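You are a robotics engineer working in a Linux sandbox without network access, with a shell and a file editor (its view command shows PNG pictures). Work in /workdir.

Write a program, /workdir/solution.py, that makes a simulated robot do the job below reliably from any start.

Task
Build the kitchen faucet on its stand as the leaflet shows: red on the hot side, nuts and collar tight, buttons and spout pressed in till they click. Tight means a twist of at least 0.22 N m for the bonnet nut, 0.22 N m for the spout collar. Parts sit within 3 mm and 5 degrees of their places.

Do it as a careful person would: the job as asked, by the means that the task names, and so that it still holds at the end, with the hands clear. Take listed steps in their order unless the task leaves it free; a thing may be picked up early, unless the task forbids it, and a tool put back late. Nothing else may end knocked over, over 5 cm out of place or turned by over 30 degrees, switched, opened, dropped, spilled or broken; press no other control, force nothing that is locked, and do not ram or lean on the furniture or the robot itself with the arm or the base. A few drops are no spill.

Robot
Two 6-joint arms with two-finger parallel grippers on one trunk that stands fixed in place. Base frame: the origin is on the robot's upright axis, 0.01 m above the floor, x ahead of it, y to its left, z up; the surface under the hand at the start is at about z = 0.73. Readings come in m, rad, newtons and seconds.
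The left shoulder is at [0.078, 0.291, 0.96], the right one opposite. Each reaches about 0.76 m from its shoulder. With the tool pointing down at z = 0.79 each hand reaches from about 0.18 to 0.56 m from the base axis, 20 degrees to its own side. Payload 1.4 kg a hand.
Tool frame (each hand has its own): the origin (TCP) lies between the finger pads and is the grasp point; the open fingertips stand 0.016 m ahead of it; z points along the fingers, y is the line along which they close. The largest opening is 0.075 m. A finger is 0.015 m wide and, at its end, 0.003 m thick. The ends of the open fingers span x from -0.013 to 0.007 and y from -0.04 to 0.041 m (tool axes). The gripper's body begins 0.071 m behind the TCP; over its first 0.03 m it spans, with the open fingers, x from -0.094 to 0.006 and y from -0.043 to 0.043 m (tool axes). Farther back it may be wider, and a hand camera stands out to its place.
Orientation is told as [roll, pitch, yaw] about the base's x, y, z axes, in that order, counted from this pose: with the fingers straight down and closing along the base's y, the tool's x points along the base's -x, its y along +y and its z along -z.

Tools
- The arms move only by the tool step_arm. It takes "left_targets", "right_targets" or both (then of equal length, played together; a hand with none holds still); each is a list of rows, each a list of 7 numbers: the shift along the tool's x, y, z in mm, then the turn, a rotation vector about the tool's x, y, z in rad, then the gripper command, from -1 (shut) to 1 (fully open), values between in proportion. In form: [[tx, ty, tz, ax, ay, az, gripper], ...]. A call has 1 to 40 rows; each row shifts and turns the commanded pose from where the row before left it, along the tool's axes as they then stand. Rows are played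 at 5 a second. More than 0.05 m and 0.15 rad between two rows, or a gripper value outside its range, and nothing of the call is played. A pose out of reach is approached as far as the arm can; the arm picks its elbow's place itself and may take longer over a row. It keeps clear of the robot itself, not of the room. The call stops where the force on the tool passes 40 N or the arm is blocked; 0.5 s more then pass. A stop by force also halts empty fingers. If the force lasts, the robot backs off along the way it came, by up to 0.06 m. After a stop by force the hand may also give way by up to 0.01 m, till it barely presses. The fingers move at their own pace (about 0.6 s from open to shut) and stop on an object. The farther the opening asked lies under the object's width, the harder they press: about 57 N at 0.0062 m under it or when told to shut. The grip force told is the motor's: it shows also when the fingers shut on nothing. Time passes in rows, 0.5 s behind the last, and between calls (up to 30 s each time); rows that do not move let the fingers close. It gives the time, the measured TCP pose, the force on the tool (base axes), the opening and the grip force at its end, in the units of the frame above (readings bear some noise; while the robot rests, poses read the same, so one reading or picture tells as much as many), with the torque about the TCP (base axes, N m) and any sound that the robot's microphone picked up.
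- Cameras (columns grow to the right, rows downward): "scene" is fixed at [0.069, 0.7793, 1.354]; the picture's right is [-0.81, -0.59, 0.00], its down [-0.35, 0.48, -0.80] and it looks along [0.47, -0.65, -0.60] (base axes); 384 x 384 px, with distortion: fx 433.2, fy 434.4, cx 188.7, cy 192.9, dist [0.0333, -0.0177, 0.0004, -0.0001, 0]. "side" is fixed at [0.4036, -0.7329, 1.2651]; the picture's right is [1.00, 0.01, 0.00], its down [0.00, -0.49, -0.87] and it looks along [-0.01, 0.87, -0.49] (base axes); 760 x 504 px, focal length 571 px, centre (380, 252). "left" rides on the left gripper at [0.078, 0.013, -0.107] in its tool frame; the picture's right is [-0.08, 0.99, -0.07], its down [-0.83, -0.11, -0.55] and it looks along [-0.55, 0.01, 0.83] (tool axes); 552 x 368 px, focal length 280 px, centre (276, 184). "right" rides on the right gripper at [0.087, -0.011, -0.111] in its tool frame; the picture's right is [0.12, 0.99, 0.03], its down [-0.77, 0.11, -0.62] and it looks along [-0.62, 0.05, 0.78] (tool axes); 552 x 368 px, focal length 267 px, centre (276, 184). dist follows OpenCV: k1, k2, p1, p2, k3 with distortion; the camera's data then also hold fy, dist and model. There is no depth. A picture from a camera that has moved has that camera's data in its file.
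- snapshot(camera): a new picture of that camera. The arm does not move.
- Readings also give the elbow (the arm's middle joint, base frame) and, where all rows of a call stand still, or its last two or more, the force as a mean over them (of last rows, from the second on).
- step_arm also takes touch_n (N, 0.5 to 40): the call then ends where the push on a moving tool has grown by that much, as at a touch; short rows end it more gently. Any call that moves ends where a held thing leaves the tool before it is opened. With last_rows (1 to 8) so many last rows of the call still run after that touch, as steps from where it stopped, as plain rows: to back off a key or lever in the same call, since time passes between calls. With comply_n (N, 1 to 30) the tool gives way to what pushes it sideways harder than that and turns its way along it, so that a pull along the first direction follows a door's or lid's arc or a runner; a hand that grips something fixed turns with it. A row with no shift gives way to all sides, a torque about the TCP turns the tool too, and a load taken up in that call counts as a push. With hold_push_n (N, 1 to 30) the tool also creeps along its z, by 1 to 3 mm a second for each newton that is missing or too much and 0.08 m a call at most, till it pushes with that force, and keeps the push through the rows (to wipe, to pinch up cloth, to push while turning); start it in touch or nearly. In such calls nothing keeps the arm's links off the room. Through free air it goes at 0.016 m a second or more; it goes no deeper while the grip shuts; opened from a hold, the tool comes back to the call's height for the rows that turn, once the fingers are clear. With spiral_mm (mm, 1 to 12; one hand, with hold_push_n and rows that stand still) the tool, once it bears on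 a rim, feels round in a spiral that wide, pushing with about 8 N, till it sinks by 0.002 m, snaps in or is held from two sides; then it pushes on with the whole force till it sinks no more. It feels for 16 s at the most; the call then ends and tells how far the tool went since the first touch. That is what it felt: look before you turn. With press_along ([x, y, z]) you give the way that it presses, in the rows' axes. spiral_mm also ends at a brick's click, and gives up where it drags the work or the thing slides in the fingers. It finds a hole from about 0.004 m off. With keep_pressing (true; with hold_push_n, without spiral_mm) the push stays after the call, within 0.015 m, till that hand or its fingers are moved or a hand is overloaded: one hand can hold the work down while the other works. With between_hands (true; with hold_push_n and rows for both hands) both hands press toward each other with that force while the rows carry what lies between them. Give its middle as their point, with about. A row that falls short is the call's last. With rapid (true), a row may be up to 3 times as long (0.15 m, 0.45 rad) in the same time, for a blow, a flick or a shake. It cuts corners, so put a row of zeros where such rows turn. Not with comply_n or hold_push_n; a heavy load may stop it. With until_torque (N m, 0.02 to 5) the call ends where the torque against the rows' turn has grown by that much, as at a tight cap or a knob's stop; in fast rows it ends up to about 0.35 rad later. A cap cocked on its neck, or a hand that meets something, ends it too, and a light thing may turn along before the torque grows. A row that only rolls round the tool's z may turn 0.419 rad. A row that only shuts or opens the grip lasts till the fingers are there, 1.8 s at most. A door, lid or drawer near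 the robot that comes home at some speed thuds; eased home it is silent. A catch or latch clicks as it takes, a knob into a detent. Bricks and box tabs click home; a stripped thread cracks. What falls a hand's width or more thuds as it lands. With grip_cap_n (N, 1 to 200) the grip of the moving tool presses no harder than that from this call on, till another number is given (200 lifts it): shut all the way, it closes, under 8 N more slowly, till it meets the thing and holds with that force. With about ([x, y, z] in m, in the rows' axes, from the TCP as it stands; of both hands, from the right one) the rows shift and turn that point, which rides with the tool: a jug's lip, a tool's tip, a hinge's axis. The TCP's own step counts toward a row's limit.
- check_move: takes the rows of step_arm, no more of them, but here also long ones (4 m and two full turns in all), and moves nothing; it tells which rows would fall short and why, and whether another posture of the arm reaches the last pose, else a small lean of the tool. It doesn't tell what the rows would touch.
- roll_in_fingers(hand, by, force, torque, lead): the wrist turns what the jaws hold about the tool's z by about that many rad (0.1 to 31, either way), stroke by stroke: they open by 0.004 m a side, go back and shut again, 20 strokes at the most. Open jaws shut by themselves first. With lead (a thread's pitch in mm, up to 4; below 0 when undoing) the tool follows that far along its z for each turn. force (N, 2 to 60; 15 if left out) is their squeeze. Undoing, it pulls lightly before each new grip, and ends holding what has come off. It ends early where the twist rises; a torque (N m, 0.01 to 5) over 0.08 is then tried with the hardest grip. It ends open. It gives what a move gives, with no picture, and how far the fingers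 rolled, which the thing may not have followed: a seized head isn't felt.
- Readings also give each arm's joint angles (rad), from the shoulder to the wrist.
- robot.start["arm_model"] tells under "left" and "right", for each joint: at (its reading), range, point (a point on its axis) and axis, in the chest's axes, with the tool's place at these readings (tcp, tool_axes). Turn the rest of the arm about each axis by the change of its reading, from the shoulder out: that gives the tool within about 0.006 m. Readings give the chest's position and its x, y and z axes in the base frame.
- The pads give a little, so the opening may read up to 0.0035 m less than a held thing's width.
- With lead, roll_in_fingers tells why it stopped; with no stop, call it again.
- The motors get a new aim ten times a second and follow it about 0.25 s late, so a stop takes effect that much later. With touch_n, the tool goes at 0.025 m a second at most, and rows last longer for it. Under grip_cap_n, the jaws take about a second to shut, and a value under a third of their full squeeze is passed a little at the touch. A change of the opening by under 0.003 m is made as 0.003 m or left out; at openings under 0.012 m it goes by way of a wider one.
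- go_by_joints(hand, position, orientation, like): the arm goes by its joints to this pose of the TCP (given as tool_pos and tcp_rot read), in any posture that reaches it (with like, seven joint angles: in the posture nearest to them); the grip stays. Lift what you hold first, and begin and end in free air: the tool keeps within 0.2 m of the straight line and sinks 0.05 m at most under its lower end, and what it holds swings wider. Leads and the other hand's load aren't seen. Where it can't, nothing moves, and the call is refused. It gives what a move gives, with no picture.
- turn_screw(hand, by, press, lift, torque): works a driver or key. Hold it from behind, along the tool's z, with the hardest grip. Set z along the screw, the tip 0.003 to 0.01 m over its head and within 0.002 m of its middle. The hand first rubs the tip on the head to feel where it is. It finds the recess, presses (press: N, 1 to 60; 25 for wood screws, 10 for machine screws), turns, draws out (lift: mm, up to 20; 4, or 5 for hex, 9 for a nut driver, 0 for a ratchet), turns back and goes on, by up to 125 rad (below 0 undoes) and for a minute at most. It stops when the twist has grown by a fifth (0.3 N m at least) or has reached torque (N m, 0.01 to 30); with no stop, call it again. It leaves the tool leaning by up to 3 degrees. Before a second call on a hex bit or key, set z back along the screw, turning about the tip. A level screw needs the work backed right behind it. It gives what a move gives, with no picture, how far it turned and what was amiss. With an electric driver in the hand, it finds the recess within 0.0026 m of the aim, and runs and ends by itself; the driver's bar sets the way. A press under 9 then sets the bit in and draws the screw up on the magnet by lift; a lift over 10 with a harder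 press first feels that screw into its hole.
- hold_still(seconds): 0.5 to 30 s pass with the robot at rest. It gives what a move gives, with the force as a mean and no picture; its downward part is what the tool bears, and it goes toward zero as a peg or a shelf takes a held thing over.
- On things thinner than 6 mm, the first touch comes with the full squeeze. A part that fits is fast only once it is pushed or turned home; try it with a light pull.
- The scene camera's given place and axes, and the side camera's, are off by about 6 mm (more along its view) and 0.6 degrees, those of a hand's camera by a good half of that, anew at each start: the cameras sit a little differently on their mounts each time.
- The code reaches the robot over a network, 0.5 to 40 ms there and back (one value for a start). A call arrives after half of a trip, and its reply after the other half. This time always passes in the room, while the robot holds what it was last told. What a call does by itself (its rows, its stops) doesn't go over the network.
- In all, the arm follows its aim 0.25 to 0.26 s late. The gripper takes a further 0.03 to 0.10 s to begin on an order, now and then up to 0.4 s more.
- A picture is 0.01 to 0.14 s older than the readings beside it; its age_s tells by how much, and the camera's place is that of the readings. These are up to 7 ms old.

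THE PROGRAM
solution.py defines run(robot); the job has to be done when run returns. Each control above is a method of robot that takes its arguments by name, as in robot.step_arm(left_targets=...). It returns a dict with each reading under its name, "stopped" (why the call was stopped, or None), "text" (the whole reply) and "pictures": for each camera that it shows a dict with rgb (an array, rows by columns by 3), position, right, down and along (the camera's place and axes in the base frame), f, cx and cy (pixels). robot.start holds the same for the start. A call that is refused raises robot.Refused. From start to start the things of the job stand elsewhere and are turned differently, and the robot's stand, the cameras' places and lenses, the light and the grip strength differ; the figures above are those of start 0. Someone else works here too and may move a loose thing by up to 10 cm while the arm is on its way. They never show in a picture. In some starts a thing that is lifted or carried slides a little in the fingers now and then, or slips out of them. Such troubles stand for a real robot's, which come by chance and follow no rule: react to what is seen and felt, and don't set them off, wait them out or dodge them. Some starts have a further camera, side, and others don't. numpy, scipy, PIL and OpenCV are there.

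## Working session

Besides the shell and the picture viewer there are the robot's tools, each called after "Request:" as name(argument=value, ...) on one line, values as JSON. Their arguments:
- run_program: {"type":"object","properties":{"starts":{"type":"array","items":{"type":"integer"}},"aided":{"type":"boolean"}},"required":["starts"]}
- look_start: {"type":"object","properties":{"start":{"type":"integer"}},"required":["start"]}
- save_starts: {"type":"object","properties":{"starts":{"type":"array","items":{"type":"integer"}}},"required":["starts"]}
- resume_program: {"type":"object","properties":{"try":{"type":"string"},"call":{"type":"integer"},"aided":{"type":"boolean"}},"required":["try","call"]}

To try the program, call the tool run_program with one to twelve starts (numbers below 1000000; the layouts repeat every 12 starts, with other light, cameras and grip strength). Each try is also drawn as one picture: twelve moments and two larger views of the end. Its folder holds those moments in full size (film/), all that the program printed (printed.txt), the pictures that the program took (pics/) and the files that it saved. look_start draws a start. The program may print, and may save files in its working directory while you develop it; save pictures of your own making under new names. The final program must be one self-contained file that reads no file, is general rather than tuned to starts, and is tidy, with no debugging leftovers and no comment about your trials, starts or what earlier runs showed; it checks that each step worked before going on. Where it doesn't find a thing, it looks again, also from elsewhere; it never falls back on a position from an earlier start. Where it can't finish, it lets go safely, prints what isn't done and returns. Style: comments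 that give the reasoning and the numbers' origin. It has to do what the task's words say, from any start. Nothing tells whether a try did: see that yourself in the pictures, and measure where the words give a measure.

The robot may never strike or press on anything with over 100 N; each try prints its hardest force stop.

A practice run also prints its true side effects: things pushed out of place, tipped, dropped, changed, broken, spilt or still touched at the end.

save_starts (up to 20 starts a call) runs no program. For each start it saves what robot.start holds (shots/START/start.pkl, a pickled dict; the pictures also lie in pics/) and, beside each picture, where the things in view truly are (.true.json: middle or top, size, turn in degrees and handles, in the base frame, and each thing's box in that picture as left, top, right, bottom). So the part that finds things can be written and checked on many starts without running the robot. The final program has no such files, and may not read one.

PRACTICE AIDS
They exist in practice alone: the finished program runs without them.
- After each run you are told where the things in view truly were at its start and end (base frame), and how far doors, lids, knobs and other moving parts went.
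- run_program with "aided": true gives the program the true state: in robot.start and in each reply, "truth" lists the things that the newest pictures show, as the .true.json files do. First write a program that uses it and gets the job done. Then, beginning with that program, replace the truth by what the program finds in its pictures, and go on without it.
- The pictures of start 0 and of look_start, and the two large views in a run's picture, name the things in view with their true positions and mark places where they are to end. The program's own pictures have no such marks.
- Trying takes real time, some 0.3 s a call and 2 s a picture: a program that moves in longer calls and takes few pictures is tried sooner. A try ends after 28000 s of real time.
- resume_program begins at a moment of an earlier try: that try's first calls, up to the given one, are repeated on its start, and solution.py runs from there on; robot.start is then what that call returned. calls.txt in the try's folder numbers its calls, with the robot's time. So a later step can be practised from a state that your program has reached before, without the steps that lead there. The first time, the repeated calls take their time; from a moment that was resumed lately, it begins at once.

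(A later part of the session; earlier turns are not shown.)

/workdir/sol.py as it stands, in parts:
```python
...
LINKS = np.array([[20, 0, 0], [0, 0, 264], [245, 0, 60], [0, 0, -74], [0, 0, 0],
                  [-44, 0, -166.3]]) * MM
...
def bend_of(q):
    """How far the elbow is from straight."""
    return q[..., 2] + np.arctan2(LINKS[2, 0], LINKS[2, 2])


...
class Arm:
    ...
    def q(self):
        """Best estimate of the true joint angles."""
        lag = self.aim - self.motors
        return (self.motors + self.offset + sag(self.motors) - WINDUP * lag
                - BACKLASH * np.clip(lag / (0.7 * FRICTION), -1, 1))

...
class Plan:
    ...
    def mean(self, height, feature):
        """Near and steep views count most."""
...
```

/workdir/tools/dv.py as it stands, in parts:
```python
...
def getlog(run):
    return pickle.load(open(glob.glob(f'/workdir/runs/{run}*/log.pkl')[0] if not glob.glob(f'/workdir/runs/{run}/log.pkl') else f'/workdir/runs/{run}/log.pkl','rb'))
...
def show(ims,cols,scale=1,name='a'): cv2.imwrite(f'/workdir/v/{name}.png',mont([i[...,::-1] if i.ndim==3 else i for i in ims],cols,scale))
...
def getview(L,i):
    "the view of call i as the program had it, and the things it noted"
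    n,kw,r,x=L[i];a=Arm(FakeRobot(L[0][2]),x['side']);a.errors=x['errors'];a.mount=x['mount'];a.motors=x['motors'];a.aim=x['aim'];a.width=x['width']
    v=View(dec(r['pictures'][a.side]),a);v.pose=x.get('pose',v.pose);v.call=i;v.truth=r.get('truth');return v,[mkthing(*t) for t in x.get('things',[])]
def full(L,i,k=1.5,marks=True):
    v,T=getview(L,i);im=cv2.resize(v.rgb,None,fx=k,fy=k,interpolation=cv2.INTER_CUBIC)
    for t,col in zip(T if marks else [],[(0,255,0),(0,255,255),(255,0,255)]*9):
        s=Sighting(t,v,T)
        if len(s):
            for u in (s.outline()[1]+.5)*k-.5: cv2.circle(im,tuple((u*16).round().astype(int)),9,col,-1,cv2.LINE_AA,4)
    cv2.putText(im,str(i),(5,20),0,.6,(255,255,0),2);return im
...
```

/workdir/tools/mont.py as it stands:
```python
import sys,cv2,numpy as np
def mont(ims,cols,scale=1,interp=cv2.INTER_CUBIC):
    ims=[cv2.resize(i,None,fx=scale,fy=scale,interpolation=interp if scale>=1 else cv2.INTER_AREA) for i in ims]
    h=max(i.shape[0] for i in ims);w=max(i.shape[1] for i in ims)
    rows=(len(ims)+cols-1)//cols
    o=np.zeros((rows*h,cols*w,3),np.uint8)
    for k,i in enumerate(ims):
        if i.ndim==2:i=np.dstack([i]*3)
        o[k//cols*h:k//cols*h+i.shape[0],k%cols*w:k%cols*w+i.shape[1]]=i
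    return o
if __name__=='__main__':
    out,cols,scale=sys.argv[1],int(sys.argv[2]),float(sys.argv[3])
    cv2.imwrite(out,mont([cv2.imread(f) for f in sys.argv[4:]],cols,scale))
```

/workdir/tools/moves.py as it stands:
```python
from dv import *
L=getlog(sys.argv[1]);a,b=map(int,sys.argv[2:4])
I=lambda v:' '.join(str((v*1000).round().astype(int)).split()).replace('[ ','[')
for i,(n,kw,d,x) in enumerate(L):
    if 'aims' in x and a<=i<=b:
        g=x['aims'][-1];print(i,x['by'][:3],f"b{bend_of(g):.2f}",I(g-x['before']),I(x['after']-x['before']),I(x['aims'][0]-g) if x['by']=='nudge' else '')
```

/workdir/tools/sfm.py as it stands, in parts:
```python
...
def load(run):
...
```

```bash
cd /workdir && cat > /tmp/a.py <<'E'
from dv import *
import os
R=[]
for k,run in enumerate(sorted(glob.glob('/workdir/runs/03[6-8]*'))):
    L=getlog(os.path.basename(run))
    for i,(n,kw,d,x) in enumerate(L):
        if x.get('by')=='follow' and not d['stopped']:
            A=x['aims'];g=A[-1];lift='grip_cap_n' in L[i-1][1]
            R.append(np.r_[k,lift,bool(x['load']),len(A),g,g-x['before'],g-x['after'],A[-2]-g])
np.save('/tmp/fol.npy',R)
E
./py /tmp/a.py; cat > /tmp/a.py <<'E'
from dv import *
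R=np.load('/tmp/fol.npy');k,lift,load,n=R[:,:4].T;g=R[:,4:10];mv=R[:,10:16]*1000;short=R[:,16:22]*1000;lead=R[:,22:28]*1000
print(len(R))
for j in range(6):
    s=f'j{j+1} '
    for lo,hi in((-3000,-200),(-200,-60),(-60,-25),(-25,-8),(8,25),(25,60),(60,200),(200,3000)):
        m=(mv[:,j]>lo)&(mv[:,j]<hi)&(load==0)&(lead[:,j]*mv[:,j]>0)
        s+=f'| {short[m,j].mean():5.1f}±{short[m,j].std():4.1f} '
    print(s)
print('lifts')
for j in range(1,4):
    s=f'j{j+1} '
    for lo,hi in((-200,-60),(-60,-25),(-25,-8),(8,25),(25,60),(60,200)):
        m=(mv[:,j]>lo)&(mv[:,j]<hi)&(lift==1)
        if m.sum():s+=f'| {lo} n{m.sum()} {short[m,j].mean():5.1f}±{short[m,j].std():4.1f} '
    print(s)
for kk in range(int(k.max())+1):
    print(kk,*[f'{short[(k==kk)&(load==0)&(s*lead[:,j]>5)&(s*mv[:,j]>25),j].mean():5.1f}' for j in range(6) for s in(-1,1)])
out=np.array([LINKS[1,2]*np.sin(q[1])+LINKS[2,0]*np.cos(q[1]+q[2]) for q in g])
for lo in (.1,.2,.3,.35,.4,.45):
    print(lo,*[f'{short[(out>lo)&(out<lo+.07)&(load==0)&(s*lead[:,j]>5)&(s*mv[:,j]>25),j].mean():5.1f}' for j in range(6) for s in(-1,1)])
E
./py /tmp/a.py 2>/dev/null
```

```text
2328
j1 |  -2.4± 3.8 |  -1.8± 2.9 |  -2.1± 3.0 |  -2.0± 3.4 |   1.6± 2.8 |   1.4± 3.3 |   1.5± 3.6 |   1.2± 3.5 
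j2 |  -6.0± 6.5 | -10.4± 7.5 | -14.3± 7.2 | -10.7± 5.8 |   1.2± 5.7 |   4.6± 6.5 |   1.0± 7.8 |   3.3± 6.5 
j3 |  -1.8± 8.6 |  -3.3± 9.0 |  -0.5± 8.6 |  -1.1± 9.4 |  -4.1± 6.6 |  -1.0± 8.0 |  -2.0± 7.0 |  -1.7± 5.7 
j4 |  -1.6± 6.1 |  -2.0± 6.7 |   0.2± 7.3 |   4.0±15.5 |  -1.3± 6.9 |  -1.2±13.7 |   1.9± 8.4 |   0.9± 5.8 
j5 |  -2.7± 3.3 |  -1.5± 3.1 |   0.9±11.3 |   0.8± 5.5 |   1.3± 9.6 |   6.0±12.3 |   1.8± 4.6 |   2.5± 2.7 
j6 |  -0.8± 3.3 |  -0.5± 3.7 |   0.0± 3.1 |  -0.5± 6.2 |   1.2± 5.5 |  -0.2± 4.7 |  -0.1± 3.9 |   2.0± 4.0 
lifts
j2 | -200 n26 -17.1±21.0 | -60 n112 -21.4± 7.4 | -25 n1 -15.1± 0.0 
j3 | -60 n44  -6.6± 9.3 | -25 n87  -2.9± 7.0 
j4 | 25 n75   1.5± 8.6 | 60 n65  -1.2±11.6 
0   0.8   4.0  -9.8   4.1  -6.3  -3.3  -0.2   2.9  -4.3   1.3  -3.8   1.9
1  -2.7   0.9  -9.5   3.2   0.6   1.5  -3.1  -2.4  -1.0   1.3   0.7   1.1
2  -1.6   1.3 -10.9   1.2   0.4   0.7  -3.9   1.5  -2.4   3.3  -0.9   3.0
3  -4.7  -2.0  -8.9  -1.5  -3.1  -3.7   3.2   6.1   0.2   4.4   0.3   5.5
4  -4.2   0.3  -8.6   4.1  -1.6  -0.5  -1.5   0.9  -2.5   2.2  -2.0   3.2
5  -1.9   1.6  -8.0   6.0  -1.2  -2.1  -3.3   0.2  -1.6   5.7  -0.6   0.4
6  -1.4   1.6  -7.9   3.9  -0.7  -2.4  -0.2  -1.7  -2.2   2.4  -1.4  -0.0
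7  -1.2   2.1 -10.8   4.8  -1.4   0.4  -2.4  -0.9  -2.0   1.7  -1.0   0.0
8  -2.0   1.6  -4.7   3.5  -4.7  -1.8  -0.3  -0.8  -2.9   3.1   0.3  -0.9
9  -3.1   2.8  -6.9   4.9  -4.4  -3.2  -2.7   1.4  -4.0   4.7   1.1  -0.8
10  -1.8   1.7  -8.9   4.9  -2.9  -1.9  -1.6   1.5  -1.9   1.7  -1.2   1.2
0.1  -3.7  -1.9  -0.2  -5.2  -8.8  -1.7  -0.9   8.9   0.1   3.7  -0.0   4.2
0.2  -2.2   1.1  -2.7  -1.7  -2.7  -3.1  -2.3  -0.3  -1.2   3.0  -0.2   1.3
0.3  -2.4   1.7 -10.1   0.8  -2.2  -0.9  -2.0   0.5  -2.4   2.6  -0.2   1.2
0.35  -2.2   0.7 -14.8   2.8  -2.4  -0.9  -0.7   1.3  -3.2   2.7  -1.1   1.8
0.4  -1.6   1.3 -16.5   6.6  -3.1  -0.9  -0.5   1.8  -1.8   2.5  -0.6   1.1
0.45  -2.0   3.5 -22.0   8.9  -1.6   0.3  -2.0   1.5   3.9   2.3  -0.2   2.3
```

```bash
cd /workdir && ./py tools/moves.py 038_start71 837 858 | cut -c1-200; cat > /tmp/a.py <<'E'
from dv import *
L=getlog('038_start71')
v,T=getview(L,856);a=v.arm
np.set_printoptions(precision=2)
print(a.motors,a.low,a.high,a.offset)
show([full(L,i,1.4) for i in (836,856,859,901)],2)
E
./py /tmp/a.py
```

```text
837 fol b1.55 [33 66 -23 -112 -29 -72] [28 58 -21 -98 -22 -70] 
838 nud b1.55 [7 7 0 -17 -8 -2] [5 3 2 -12 -7 -1] [11 36 0 -20 -20 -19]
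839 fol b1.47 [29 71 -80 -6 -23 -23] [29 63 -77 -4 -23 -20] 
840 nud b1.48 [6 16 0 -27 -9 -12] [2 16 0 -19 -3 -8] [11 37 0 -20 -20 -20]
841 nud b1.48 [4 0 0 -13 -2 -5] [2 0 0 -12 0 -6] [12 0 0 -22 0 -21]
843 nud b1.48 [12 0 0 -17 -20 7] [9 -2 0 -12 -16 7] [12 0 0 -22 -21 20]
845 nud b1.48 [12 0 0 3 -27 10] [8 0 0 0 -21 11] [12 0 0 23 -22 20]
846 nud b1.48 [2 0 0 6 -2 -1] [0 0 0 3 0 0] [0 0 0 25 23 0]
847 nud b1.48 [2 0 0 4 -3 -1] [0 0 0 2 0 0] [0 0 0 26 0 0]
848 nud b1.48 [2 0 0 2 -3 -1] [0 0 0 0 0 0] [0 0 0 27 0 0]
849 nud b1.48 [2 0 0 4 -3 -1] [0 0 0 2 0 0] [0 0 0 28 0 0]
851 nud b1.48 [2 0 0 2 -1 19] [0 0 0 0 0 19] [0 0 0 0 24 20]
852 nud b1.48 [2 0 0 2 1 -1] [0 0 0 0 0 0] [0 0 0 0 26 0]
853 nud b1.48 [2 0 0 2 2 -1] [0 0 0 0 2 0] [0 0 0 0 27 0]
854 nud b1.48 [2 0 0 2 0 0] [0 0 0 0 0 0] [0 0 0 0 0 20]
855 nud b1.48 [2 0 0 2 0 1] [0 2 0 0 0 2] [0 0 0 0 0 21]
857 set b1.48 [2 -2 0 2 0 -1] [0 -2 0 -9 3 -5] 
858 fol b1.46 [-2 -123 -21 93 13 -5] [4 -18 -15 58 -28 -2] 
[ 0.13  0.89  0.15 -2.04  0.64  0.44] [-2.58 -1.54 -1.54 -3.11 -1.54 -2.06] [ 3.02  2.06  1.48 -0.03  1.54  2.06] [ 0.   -0.   -0.02  0.07 -0.03 -0.  ]
```

View /workdir/v/a.png

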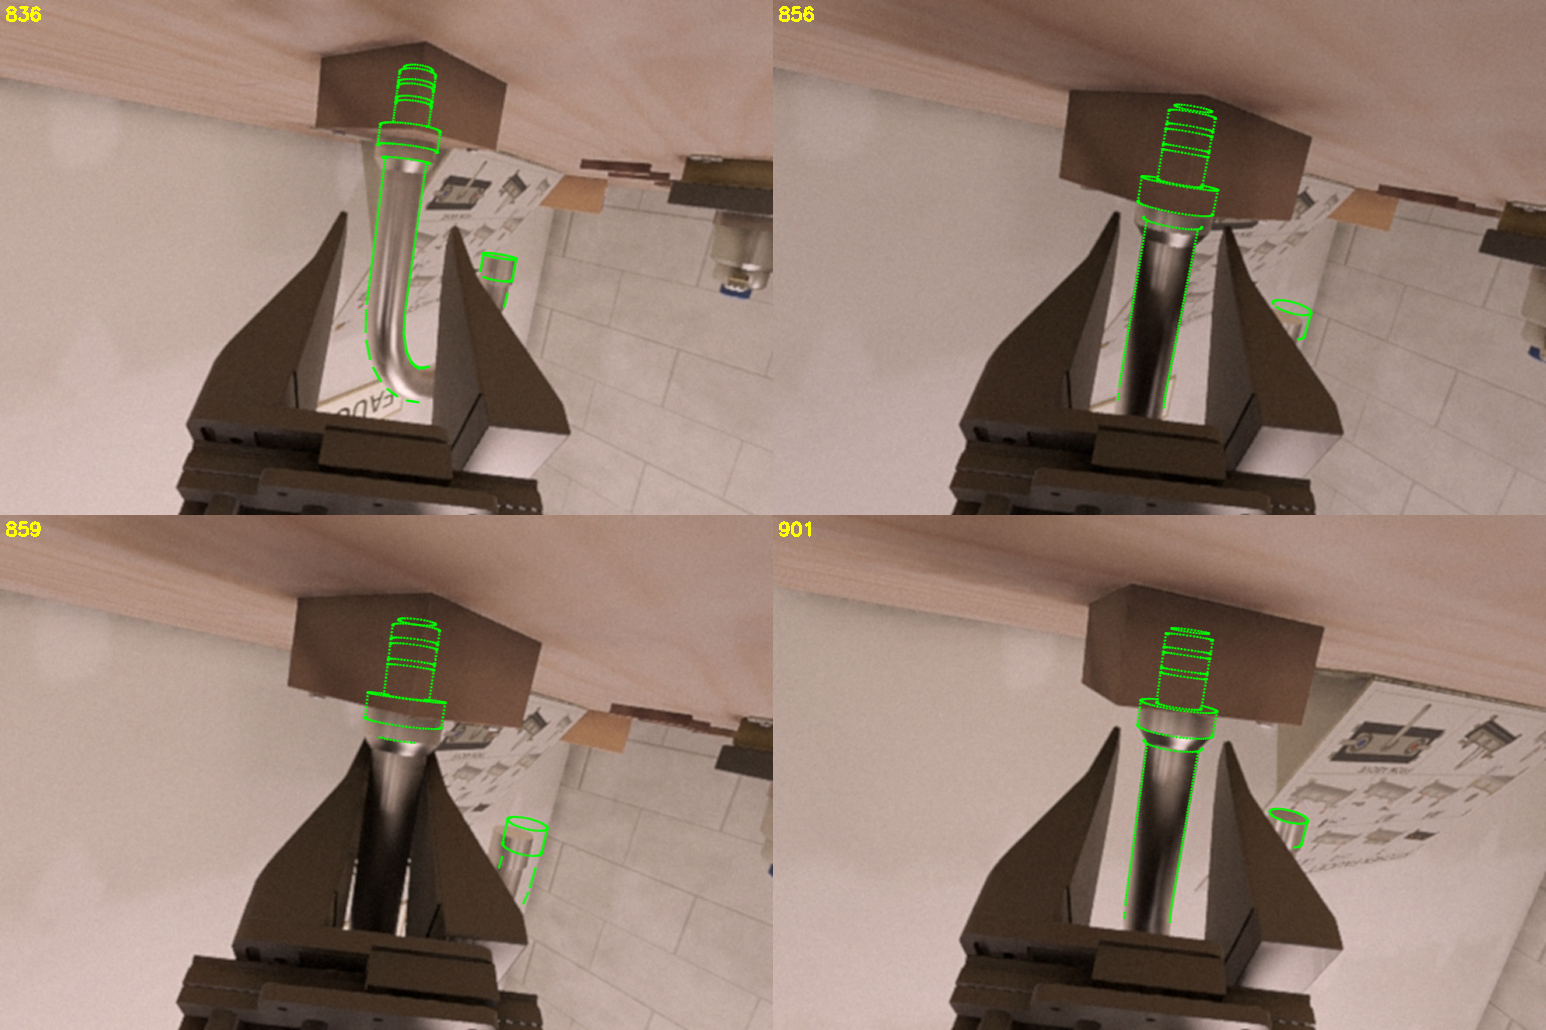

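```bash
cd /workdir && cat > /tmp/a.py <<'E'
from dv import *
import os
R=[]
for k,run in enumerate(sorted(glob.glob('/workdir/runs/03[6-8]*'))):
    L=getlog(os.path.basename(run))
    for i,(n,kw,d,x) in enumerate(L):
        if x.get('by')=='nudge' and not d['stopped']:
            A=x['aims']
            R.append(np.r_[k,bool(x['load']) and x['load'] not in('button',),x['before'],A[0]-x['before'],A[1]-x['before'],x['after']-x['before']])
np.save('/tmp/nud.npy',R)
E
./py /tmp/a.py; cat > /tmp/a.py <<'E'
from dv import *
R=np.load('/tmp/nud.npy');g=R[:,2:8];P=R[:,8:14]*1000;Q=R[:,14:20]*1000;M=R[:,20:26]*1000
out=np.array([LINKS[1,2]*np.sin(q[1])+LINKS[2,0]*np.cos(q[1]+q[2]) for q in g]);b=bend_of(g)
print(len(R),'pulse lead left at the end, where it moved (share stuck)')
for lo in (.1,.2,.3,.35,.4,.45):
    s=f'{lo:.2f}'
    for j in (0,1,2,3):
        for sg in(-1,1):
            m=(out>lo)&(out<lo+(.1 if lo<.3 else .05))&(sg*(P-Q)[:,j]>3)&(R[:,1]==0)&(b>.5);mv=m&(sg*M[:,j]>1)
            s+=f' |{(P-M)[mv,j].mean():5.0f}±{(P-M)[mv,j].std():2.0f} {m.sum()-mv.sum():3}/{m.sum():3}'
    print(s)
E
./py /tmp/a.py 2>/dev/null
```

```text
1857 pulse lead left at the end, where it moved (share stuck)
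0.10 |  -16± 4   3/ 17 |   13± 4   2/ 13 |  -35± 5   1/ 14 |   55±25  16/ 39 |  -29± 0   0/  1 |  nan±nan   0/  0 |  -28±18  35/ 61 |   26± 6   3/  6
0.20 |  -15± 4   4/ 26 |   17± 4  10/ 50 |  -41± 7  13/ 66 |   34± 7   4/ 48 |  -36± 2   0/  3 |  nan±nan   0/  0 |  -22± 7   9/ 96 |   25± 6   7/ 24
0.30 |  -15± 5   1/ 15 |   16± 3   8/ 51 |  -44± 4  21/ 80 |   37± 6   8/ 47 |  nan±nan   0/  0 |  nan±nan   0/  0 |  -21± 5   4/ 76 |   22± 5   5/ 23
0.35 |  -19± 6   6/ 36 |   15± 4  11/ 50 |  -50± 5  38/139 |   38± 5   6/ 61 |  nan±nan   0/  0 |  nan±nan   0/  0 |  -22± 8  17/103 |   19± 6   8/ 43
0.40 |  -14± 3   8/ 63 |   18± 5   6/ 76 |  -49± 6  78/183 |   42±10  31/168 |  nan±nan   0/  0 |  nan±nan   0/  0 |  -19± 8  19/169 |   21± 8  21/ 97
0.45 |  -14± 3   2/ 24 |   19± 4   9/ 37 |  -47± 8  29/ 66 |   45±14  26/124 |  nan±nan   0/  0 |  nan±nan   0/  0 |  -19± 9  15/ 91 |   28±19  25/ 94
```

```bash
cd /workdir && tail -12 runs/038_start63/dbg.txt | cut -c1-200; cat runs/038_start63/printed.txt | tail -3; tail -8 runs/036_start42/dbg.txt | cut -c1-200; cat dev/m8.py; cat src/60_find.py
```

```text
1219 feel [-0.1 2. -0. 0.1] [97 97 38 97 97 38]
1220 feel [0.4 1.5 1.3 -0. ] [97 97 38 100 93 38]
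1221 feel [-1.4 -0.9 1.9 17.3] [82 97 26 100 95 38]
1222 feel [0.2 2.1 1.2 -9.1] [82 82 26 94 95 38]
1223 feel [-1.3 -0.1 1.9 13.5] [71 82 21 94 80 38]
1224 feel [-0.5 0.2 1.9 12.9] [71 82 24 91 87 38]
1226 look 0.74 0.61 h 0.3 [-0. 2.6] [-6 2 0]
1228 >> step_arm ['stopped in row 1 (left hand): the arm was blocked (hand on something outside); the commanded pose is now the measured one']
1228 TROUBLE stopped in row 1 (left hand): the arm was blocked (hand on something outside); the commanded pose is now the measured one
1230 travel left ((0, 0), (0, 8), (8, 8)) 0 [2.1 30. ]
1232 travel right ((0, 0), (0, 8), (8, 8)) 0 [77. 75.7]
1233 real s 2243
Stopped, since stopped in row 1 (left hand): the arm was blocked (hand on something outside); the commanded pose is now the measured one. Not fitted: blue button, spout.
1962 DIP 24 1.8 4.7 ('T', 459, 225, 74, -152.0, 2)
1965 look 0.49 0.41 h 25.7 [-2.2 4.6] [-1 4 0]
1965 PRESS 6 25.7 ('T', 459, 225, 74, -152.0, 2)
1967 look 0.49 0.41 h 25.5 [-1.3 5.6] [10 -9 0]
1967 TROUBLE the spout does not go on
1968 travel left ((0, 0), (0, 8), (8, 8)) 0 [81.4 82.5]
1969 travel right ((0, 0), (0, 8), (8, 8)) 0 [18.7 30. ]
1970 real s 3579

MOST_FAILURES=4
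def main(robot):
    if 'BLOB' not in globals(): return job(robot)
    S,more=restore(robot,BLOB)
    hot=more.get('hot',1)
    for n,(kind,colour,y) in list(enumerate(STEPS))[more['n']:LAST+1]:
        keep(S,n=n,hot=hot);install(Seat(S,kind,colour,y*hot))
    for a in S.arms:travel(S,a,a.parking)
    print('DONE')
# ---------------------------------------------------------------------------------------------
# Finding the things on the table
# ---------------------------------------------------------------------------------------------

class Plan:
    """The table seen from above: views projected onto a level plane and averaged, which
    leaves sharp only what lies at that plane's height."""

    def __init__(self, views, low, high, known=(), cell=1.25 * MM):
        self.views, self.low, self.cell = views, np.array(low), cell
        self.pictures = [view.weighted(known) for view in views]
        self.edge_maps = {}
        self.shape = tuple(np.ceil((np.array(high) - low) / cell).astype(int))

    def spot(self, index):
        return self.low + np.array(index) * self.cell

    def spots_every(self, step):
        return self.spot(np.dstack(np.indices(self.shape))[::step, ::step])

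    def mean(self, height, feature):
        """Near and steep views count most."""
        weights = np.zeros(self.shape + (1,), np.float32)
        total = weights * feature(np.zeros((8, 8, 3), np.float32))[0, 0]
        for view, picture in zip(self.views, self.pictures):
            ahead = view.eye[:2] + 0.3 * view.pose[:2, 2] - self.low
            a, b = (np.clip((ahead + s) / self.cell, 0, self.shape).astype(int) for s in (-0.33, 0.33))
            if (b - a).min() < 8:
                continue
            K = np.array([[view.f, 0, view.centre[0]], [0, view.f, view.centre[1]], [0, 0, 1]])
            M = K @ view.pose[:3, :3].T @ np.c_[[0, self.cell, 0], [self.cell, 0, 0],
                                               np.r_[self.spot(a), height] - view.eye]
            flat = cv2.warpPerspective(picture, M, (b - a)[::-1].tolist(),
                                       flags=cv2.INTER_LINEAR | cv2.WARP_INVERSE_MAP)
            found = feature(np.ascontiguousarray(flat[..., :3])) * flat[..., 3:]
            total[a[0]:b[0], a[1]:b[1]] += found
            weights[a[0]:b[0], a[1]:b[1]] += flat[..., 3:]
        return total / (weights + 0.05), weights[..., 0]

    def edges(self, height):
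        """Edges as vectors at twice their angle, so that light-dark and dark-light add up."""
        def doubled(tones):
            gx, gy = (cv2.Scharr(tones, -1, d, 1 - d, scale=1 / 32) for d in (0, 1))
            v = cv2.merge([cv2.transform(c, np.ones((1, 3))) for c in (gx * gx - gy * gy, 2 * gx * gy)])
            size = np.sqrt(cv2.magnitude(*cv2.split(v)))[..., None]
            return v / (size * (size + 2 * EDGE_CONTRAST) + 1e-9)

        if height not in self.edge_maps:
            self.edge_maps[height] = self.mean(height, doubled)[0]
        return self.edge_maps[height]

    def match(self, height, points, angles):
        """How well an outline (points, and the angles of their normals) about each cell lies
        on edges. Straight grain averages out."""
        n = int(norm(points).max() / self.cell) + 3
        cells = np.stack(np.mgrid[-n:n + 1, -n:n + 1], axis=-1)
        near = np.exp(-norm(cells[:, :, None] - points / self.cell) ** 2)
        return sum(cv2.filter2D(self.edges(height)[..., k], -1, near @ wave(2 * angles) / near.sum())
                   for k, wave in enumerate((np.cos, np.sin)))

    def rings(self, height, radius):
        a = np.arange(90) * np.pi / 45
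        return self.match(height, radius * np.c_[np.cos(a), np.sin(a)], a)

    def squares(self, height, half):
        along, sides = (v.ravel() for v in np.meshgrid(np.linspace(-1, 1, 30), np.arange(4) * np.pi / 2))
        return np.max([self.match(height, half * np.c_[np.cos(a) - along * np.sin(a),
                                                       np.sin(a) + along * np.cos(a)], a)
                       for a in sides + np.radians(np.arange(0, 90, 7.5))[:, None]], axis=0)

    def patches(self, height, hue):
        """By how much a spot of a button's size has more of a hue than what is round it."""
        mean, weights = self.mean(height, lambda tones: (tones @ np.float32(hue))[..., None])
        spot, around = (cv2.GaussianBlur(mean[..., 0] * (weights + 0.05), (0, 0), r / self.cell)
                        / (cv2.GaussianBlur(weights, (0, 0), r / self.cell) + 1e-3)
                        for r in (4 * MM, 14 * MM))
        return (spot - around) * weights / (weights + 0.05)

    def summits(self, score, count):
        index = np.argwhere((score == ndimage.maximum_filter(score, 15)) & (score > 0.02))
        return self.spot(index[np.argsort(-score[tuple(index.T)])[:count]])

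    def rows_of_three(self, score, pitch):
        """The middles and yaws, best first, of three summits in a row."""
        score, found = ndimage.maximum_filter(score, 7) + 0.2 * score, []
        yaws = np.radians(np.arange(-90, 90, 0.5))
        ways = np.c_[-np.sin(yaws), np.cos(yaws)] * pitch
        for spot in self.summits(score, 12):
            three = [ndimage.map_coordinates(score, (spot + s * ways - self.low).T / self.cell,
                                             order=1) for s in (-1, 0, 1)]
            merit = np.min(three, axis=0) + np.mean(three, axis=0)
            found.append((merit.max(), spot, [yaws[merit.argmax()]]))
        return [each[1:] for each in sorted(found, key=lambda each: -each[0])]


TABLE_AREA = (-0.1, -1.0), (0.9, 1.0)  # all that the hands can reach, and a little more


def table_height(views):
    """The height at which the views agree best on the wood's grain."""
    def grain(tones):
        grey = tones[..., 1]
        return np.clip(grey - cv2.blur(grey, (7, 7)), -0.01, 0.01)[..., None]

    plan, heights = Plan(views, *TABLE_AREA, cell=2 * MM), TABLE + np.arange(-24, 25, 3) * MM
    sharp = []
    for height in heights:
        mean, weights = plan.mean(height, grain)
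        sharp.append(np.average(mean[..., 0] ** 2, weights=weights ** 2))
    top = np.maximum(np.array(sharp) - np.sort(sharp)[-4], 0)
    return np.average(heights, weights=top)


# The circles (radius, height over the table; mm) by which each kind stands out from above.
RINGS = {"stand": [(15, 70), (10, 70)], "plate": [(15.3, 24)], "nut": [(19.1, 18), (7.7, 18)],
         "collar": [(17.8, 26), (10.2, 26), (21.4, 18)], "lever": [(16.9, 16), (5.2, 16), (19, 9)],
         "bell": [(20.8, 33), (8.1, 33), (24.2, 29)], "strip": [(10.7, 9)]}
HUES = {"red": (1, -0.8, -0.2), "blue": (-0.8, -0.2, 1)}
# The turn after which a part looks the same; the others are round.
PERIODS = {"cartridge": np.pi, "lever": 2 * np.pi, "spout": 2 * np.pi, "plate": np.pi}
REST = 12  # mm, the height of the two rests under the plate
# The merit that a fit must have: between that of the thing itself and that of its look-alikes.
LEAST_MERIT = {"stand": 0.4, "plate": 0.53, "strip": 0.5, "nut": 0.52, "button": 0.45,
               "collar": 0.41, "lever": 0.39, "bell": 0.36, "spout": 0.32, "cartridge": 0.33}


def yaws_of(kind):
    """The turns to try; a fit finds its way from the nearest."""
    return np.arange(0, PERIODS.get(kind, 0.01), 0.2 if kind == "cartridge" else 0.1)


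def has_colour(thing, views):
    """Whether its body has more of its hue than the wood round it."""
    more = [-1.0]
    for view in views:
        if view.shows(thing.point(0, 0, 9)[None])[0]:
            column, row = view.project(thing.point(0, 0, 9)).round().astype(int)
            hue = view.tones @ np.float32(HUES[thing.colour])
            more.append(hue[row - 2:row + 3, column - 2:column + 3].mean() - np.median(hue))
    return max(more) > 0.1


class Scene:
    """What is known of the table and the things on it."""

    def __init__(self, arms, views):
        self.arms, self.views, self.things = arms, views, []
        self.size = 0.97  # kits come some percent smaller than the measured one
        self.rays = matched_rays(views)
        calibrate(arms, views, self.rays)
        self.table = table_height(views)
        # The shelf and the arms' feet, as wide as check_move finds them.
        robot = Shape().box(-150, 177, -447, 447, 795, 872)
        for arm in arms:
            robot.turned([(74, 860), (74, 1050)], *arm.foot[:2] / MM)
        self.robot, self.tall_things = robot.solids, []
        self.stand = self.table_spots = None
        self.wanted = Counter([("strip", None)] + [step[:2] for step in STEPS])
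        self.last_seen, self.failed_tools = {}, []
        self.find_stand()

    def guesses(self, plan, kind, colour=None):
        """Spots that look like the thing from above, each with the yaws worth trying."""
        mm = MM * self.size
        if colour:
            score = plan.patches(self.table + (9 if kind == "button" else 20) * mm, HUES[colour])
        elif kind == "spout":  # by the block that it stands in
            score = plan.squares(self.table + 26 * mm, 30 * mm)
        else:
            each = [plan.rings(self.table + h * mm, r * mm) for r, h in RINGS[kind]]
            score = (np.mean(each, axis=0) + np.min(each, axis=0)) / 2
        if kind in ("stand", "plate"):
            return plan.rows_of_three(score, PITCH * mm)[:2]
        if kind == "strip":
            return [((a + b) / 2, [-np.arctan2(*(a - b))])
                    for a, b in combinations(plan.summits(score, 8), 2)
                    if abs(norm(a - b) - 60 * mm) < 5 * mm]
        return [(spot, yaws_of(kind)) for spot in plan.summits(score, 3 if kind == "spout" else 7)]

    def best_views(self, thing, views, count):
        """The nearest views that show most of a thing."""
        near = sorted([view for view in views if view.shows(thing.marks).any()],
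                      key=lambda view: norm(view.eye - thing.place))[:2 * count]
        worth = [len(seen) / seen.most / norm(view.eye - thing.place) ** 2
                 for view in near for seen in [Sighting(thing, view, self.things)]]
        return [near[k] for k in np.argsort(worth)[::-1][:count] if worth[k] > 0.3 * max(worth)]

    def find_stand(self):
        """The views still disagree by millimetres, so each judges by itself. The stand's long
        edges then make the calibration good enough for the small things."""
        tried = []
        for (spot, yaws), size in product(self.guesses(Plan(self.views, *TABLE_AREA), "stand"),
                                          (0.94, 0.97, 1.0)):
            stand = Thing("stand", pose([*spot, self.table], UP * yaws[0]), size)
            merits = [fit(copy(stand), [view], spread(3, 3, 0.3, 0.7))
                      for view in self.best_views(stand, self.views, 6)]
            tried.append((np.mean(merits + [0]), stand))
        self.stand = max(tried, key=FIRST)[1]
        self.things, self.size = [self.stand], self.stand.size
        self.adjust(seek=(5, 3, 2))
        views = self.best_views(self.stand, self.views, 6)
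        dbg('  stand', [round(t[0], 2) for t in tried], merit_of([Sighting(self.stand, view) for view in views]))
        if merit_of([Sighting(self.stand, view) for view in views]) < LEAST_MERIT["stand"]:
            raise Trouble("the stand is not to be seen")

    def find(self, views, area=TABLE_AREA):
        """Adds the missing things that the views show to the known ones. Returns the places
        worth another look: near misses, then blind spots."""
        plan, groups, tried = Plan(views, *area, self.things), [], []
        for kind, colour in self.missing:
            height = self.table + (kind == "plate") * REST * MM * self.size
            groups += [[Thing(kind, pose([*spot, height], UP * yaw), self.size, colour)
                        for yaw in yaws] for spot, yaws in self.guesses(plan, kind, colour)]
        for group in groups:
            kind, best = group[0].kind, self.best_views(group[0], views, 5)
            under = self.support(group[0])
            thing = likeliest(group, best[:3], under)
            doubt = spread(3 if kind == "cartridge" else 1.5, 0.8, 0.05 + (kind == "spout"), 4)
            merit = fit_loose(thing, best, doubt, self.things + under)
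            if not thing.colour or has_colour(thing, best):
                tried.append((merit / LEAST_MERIT[kind], thing))
        tried.sort(key=lambda each: -each[0] * LEAST_MERIT[each[1].kind])
        for merit, thing in tried:
            if merit > 1 and thing.name in self.missing and self.has_room(thing):
                dbg('  found', thing, f'{merit:.2f}', thing.place * 1000)
                self.things.append(thing)
        near_misses = [thing.place[:2] for merit, thing in tried
                       if merit > 0.75 and thing.name in self.missing and self.has_room(thing)]
        spots = plan.spots_every(16).reshape(-1, 2)
        seen = ndimage.uniform_filter(plan.mean(self.table, np.sign)[1], 32)[::16, ::16].ravel()
        reach = cdist(spots, [arm.foot[:2] for arm in self.arms]).min(axis=1)
        in_reach = (reach < 0.72) & ((spots[:, 0] > 0.19) | (np.abs(spots[:, 1]) > 0.48))
        order = np.argsort(seen + 2 * norm(spots - self.stand.place[:2]) ** 2)
        return near_misses + list(spots[order][in_reach[order]])

    def hot_side(self):
        """Reads the stand's labels by their colour and turns its frame so that they lie in
        front (-x). Returns the side (+1 or -1 along y) of the red one."""
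        patch = np.array(list(product(range(37, 56), range(80, 124), [SLAB]))) * MM * self.size
        inks = {}  # by how much the letters' red, green and blue are brighter than the stand
        for x, y in product((-1, 1), repeat=2):
            points, found = apply(self.stand.pose, patch * [x, y, 1]), []
            for view in self.best_views(self.stand, self.views, 10):
                shown = view.shows(points) & ~np.any(
                    [thing.hides(points + UP * MM, view.eye, 0) for thing in self.things], axis=0)
                if shown.mean() > 0.9:
                    column, row = view.project(points[shown]).round().astype(int).T
                    tones = view.tones[row, column]
                    letters = tones.sum(axis=1) >= np.percentile(tones.sum(axis=1), 80)
                    found.append(tones[letters].mean(axis=0) - tones[~letters].mean(axis=0))
            inks[x, y] = np.median(found or [np.zeros(3)], axis=0)
        front = max((-1, 1), key=lambda x: (inks[x, -1] + inks[x, 1]).sum())
        hot = max((1, -1), key=lambda y: inks[front, y] @ [1, 0, -1])
        dbg('labels', front, hot, [(v * 100).round() for v in inks.values()])
        self.stand.pose = self.stand.pose @ spin(2, np.pi * (front > 0))
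        return -front * hot

    def find_table_spots(self):
        """What lies between the things, or close by them, is sure to be table."""
        between = Solid([thing.place + s * UP for thing in self.things for s in (-1, 1)])
        spots = np.array(list(product(*map(np.arange, *TABLE_AREA, (0.016, 0.016)), [self.table])))
        self.table_spots = spots[between.distance(spots) < 0.02]

    def support(self, thing):
        """The block or rest, if any, that a thing has under it on the table."""
        kind, height = dict(spout="block", plate="rest").get(thing.kind), thing.place[2] - self.table
        return [Thing(kind, lifted(thing.pose, -height), thing.size)] if kind and height < 0.02 else []

    @property
    def missing(self):
        known = self.things + [arm.load for arm in self.arms if arm.load]
        return list(self.wanted - Counter(thing.name for thing in known))

    def lose(self, thing):
        if thing in self.things:
            self.things.remove(thing)
        self.last_seen[thing.name] = thing

    @property
    def headroom(self):
        """The height of the tallest thing whose place is not known."""
        return max([SHAPES[kind].skin[:, 2].max() for kind, _ in self.missing], default=0.0)

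    def has_room(self, thing):
        core = np.array([thing.point(0, 0, z) for z in (5, 15)])
        return all(other.distance(core).min() > 4 * MM for other in self.things
                   if {thing.kind, other.kind} != {"block", "spout"})

    def clearance(self, points, but=None, far=0.03):
        """How far points (in the last but one axis) keep from the things and the robot."""
        least = np.min([solid.distance(points) for solid in self.robot + self.tall_things], axis=0)
        middle = points.reshape(-1, 3).mean(axis=0)
        within = norm(points - middle).max() + far
        lost = [self.last_seen[name] for name in self.missing if name in self.last_seen]
        for thing in self.things + lost:
            if thing is not but and norm(thing.place - middle) < within + thing.shape.radius:
                least = np.minimum(least, thing.distance(points, far))
        return least.min(axis=-1)

    def find_tall_things(self):
        """Whatever else stands high on the table, such as the leaflet, is only to be kept clear
        of: its hull is taken from the spots where matched sight lines meet."""
        self.tall_things = []
        first, ray_a, second, ray_b = self.rays
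        poses = np.array([view.pose for view in self.views])
        a = np.einsum("nij,nj->ni", poses[first, :3, :3], ray_a)
        b = np.einsum("nij,nj->ni", poses[second, :3, :3], ray_b)
        between, across = poses[second, :3, 3] - poses[first, :3, 3], np.cross(a, b)
        depth = (np.cross(between, b) * across).sum(axis=1) / norm(across) ** 2
        spots = poses[first, :3, 3] + a * depth[:, None]
        spots = spots[(norm(across) > 0.15) & (np.abs((between * unit(across)).sum(axis=1)) < MM)
                      & (depth > 0.15) & (spots[:, 2] > self.table + 0.015)]
        spots = spots[self.clearance(spots[:, None]) > 0.015]
        near = cdist(spots, spots)
        dense = (near < 0.03).sum(axis=1) > 6
        count, label = connected_components(near[dense][:, dense] < 0.05)
        for group in (spots[dense][label == k] for k in range(count)):
            if len(group) > 30 and norm(np.ptp(group, axis=0)) > 0.05:
                self.tall_things.append(Solid(np.r_[group, group * [1, 1, 0] + UP * self.table]))

    def adjust(self, seek=(), reaches=(2, 1.5, 1, 1)):
        """Refines the arms' calibration, the table's height, the kit's size and the things'
        places together: all things stand upright on one level table and are of one size.

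        seek: for the first rounds, how far (mm) to search for each thing in each view."""
        for thing in self.things:
            height = self.table + (thing.kind == "plate") * REST * MM * self.size
            thing.pose = pose([*thing.place[:2], height], UP * yaw_of(thing.pose))
        adjustment = Adjustment(self.arms, self.views,
                                [0.02, 0.03] + [0.02, 0.02, 0.1] * len(self.things))
        first, count = adjustment.first, len(adjustment.doubt)
        for turn, (far, reach) in enumerate([(far, 2) for far in seek] + [(0, r) for r in reaches]):
            if turn <= len(seek):
                seen = [(k, n, Sighting(thing, view, self.things))
                        for k, view in enumerate(self.views) for n, thing in enumerate(self.things)
                        if norm(thing.place - view.eye) < 0.6 and thing.kind not in ("spout", "strip", "block")]
            H, g = adjustment.meeting(self.rays, 0.7)
            for k, n, sighting in seen:
                thing = sighting.thing = self.things[n]
                if len(sighting) < (100 if far else 15):
                    continue
                if far:
                    step = search([sighting], spread(far, far / 3, 0.1, far / 10))
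                    sighting.thing = thing.at(moved(thing.pose, step))
                dH, dg = sighting.equations(reach)
                dg += dH[:, :6] @ gap(thing.pose, sighting.thing.pose)
                link = np.zeros((7, count))
                link[:6] = -carried(thing.place - sighting.view.eye) @ adjustment.link(k)
                link[[2, 6, 0, 1, 5], first + np.r_[0, 1, 2 + 3 * n + np.arange(3)]] = 1
                H, g = H + link.T @ dH @ link, g + link.T @ dg
            step = adjustment.step(H, g)
            self.table, self.size = self.table + step[0], self.size * (1 + step[1])
            for thing, (x, y, yaw) in zip(self.things, step[2:].reshape(-1, 3)):
                thing.pose = moved(thing.pose, [x, y, step[0], 0, 0, yaw])
                thing.size = self.size
```

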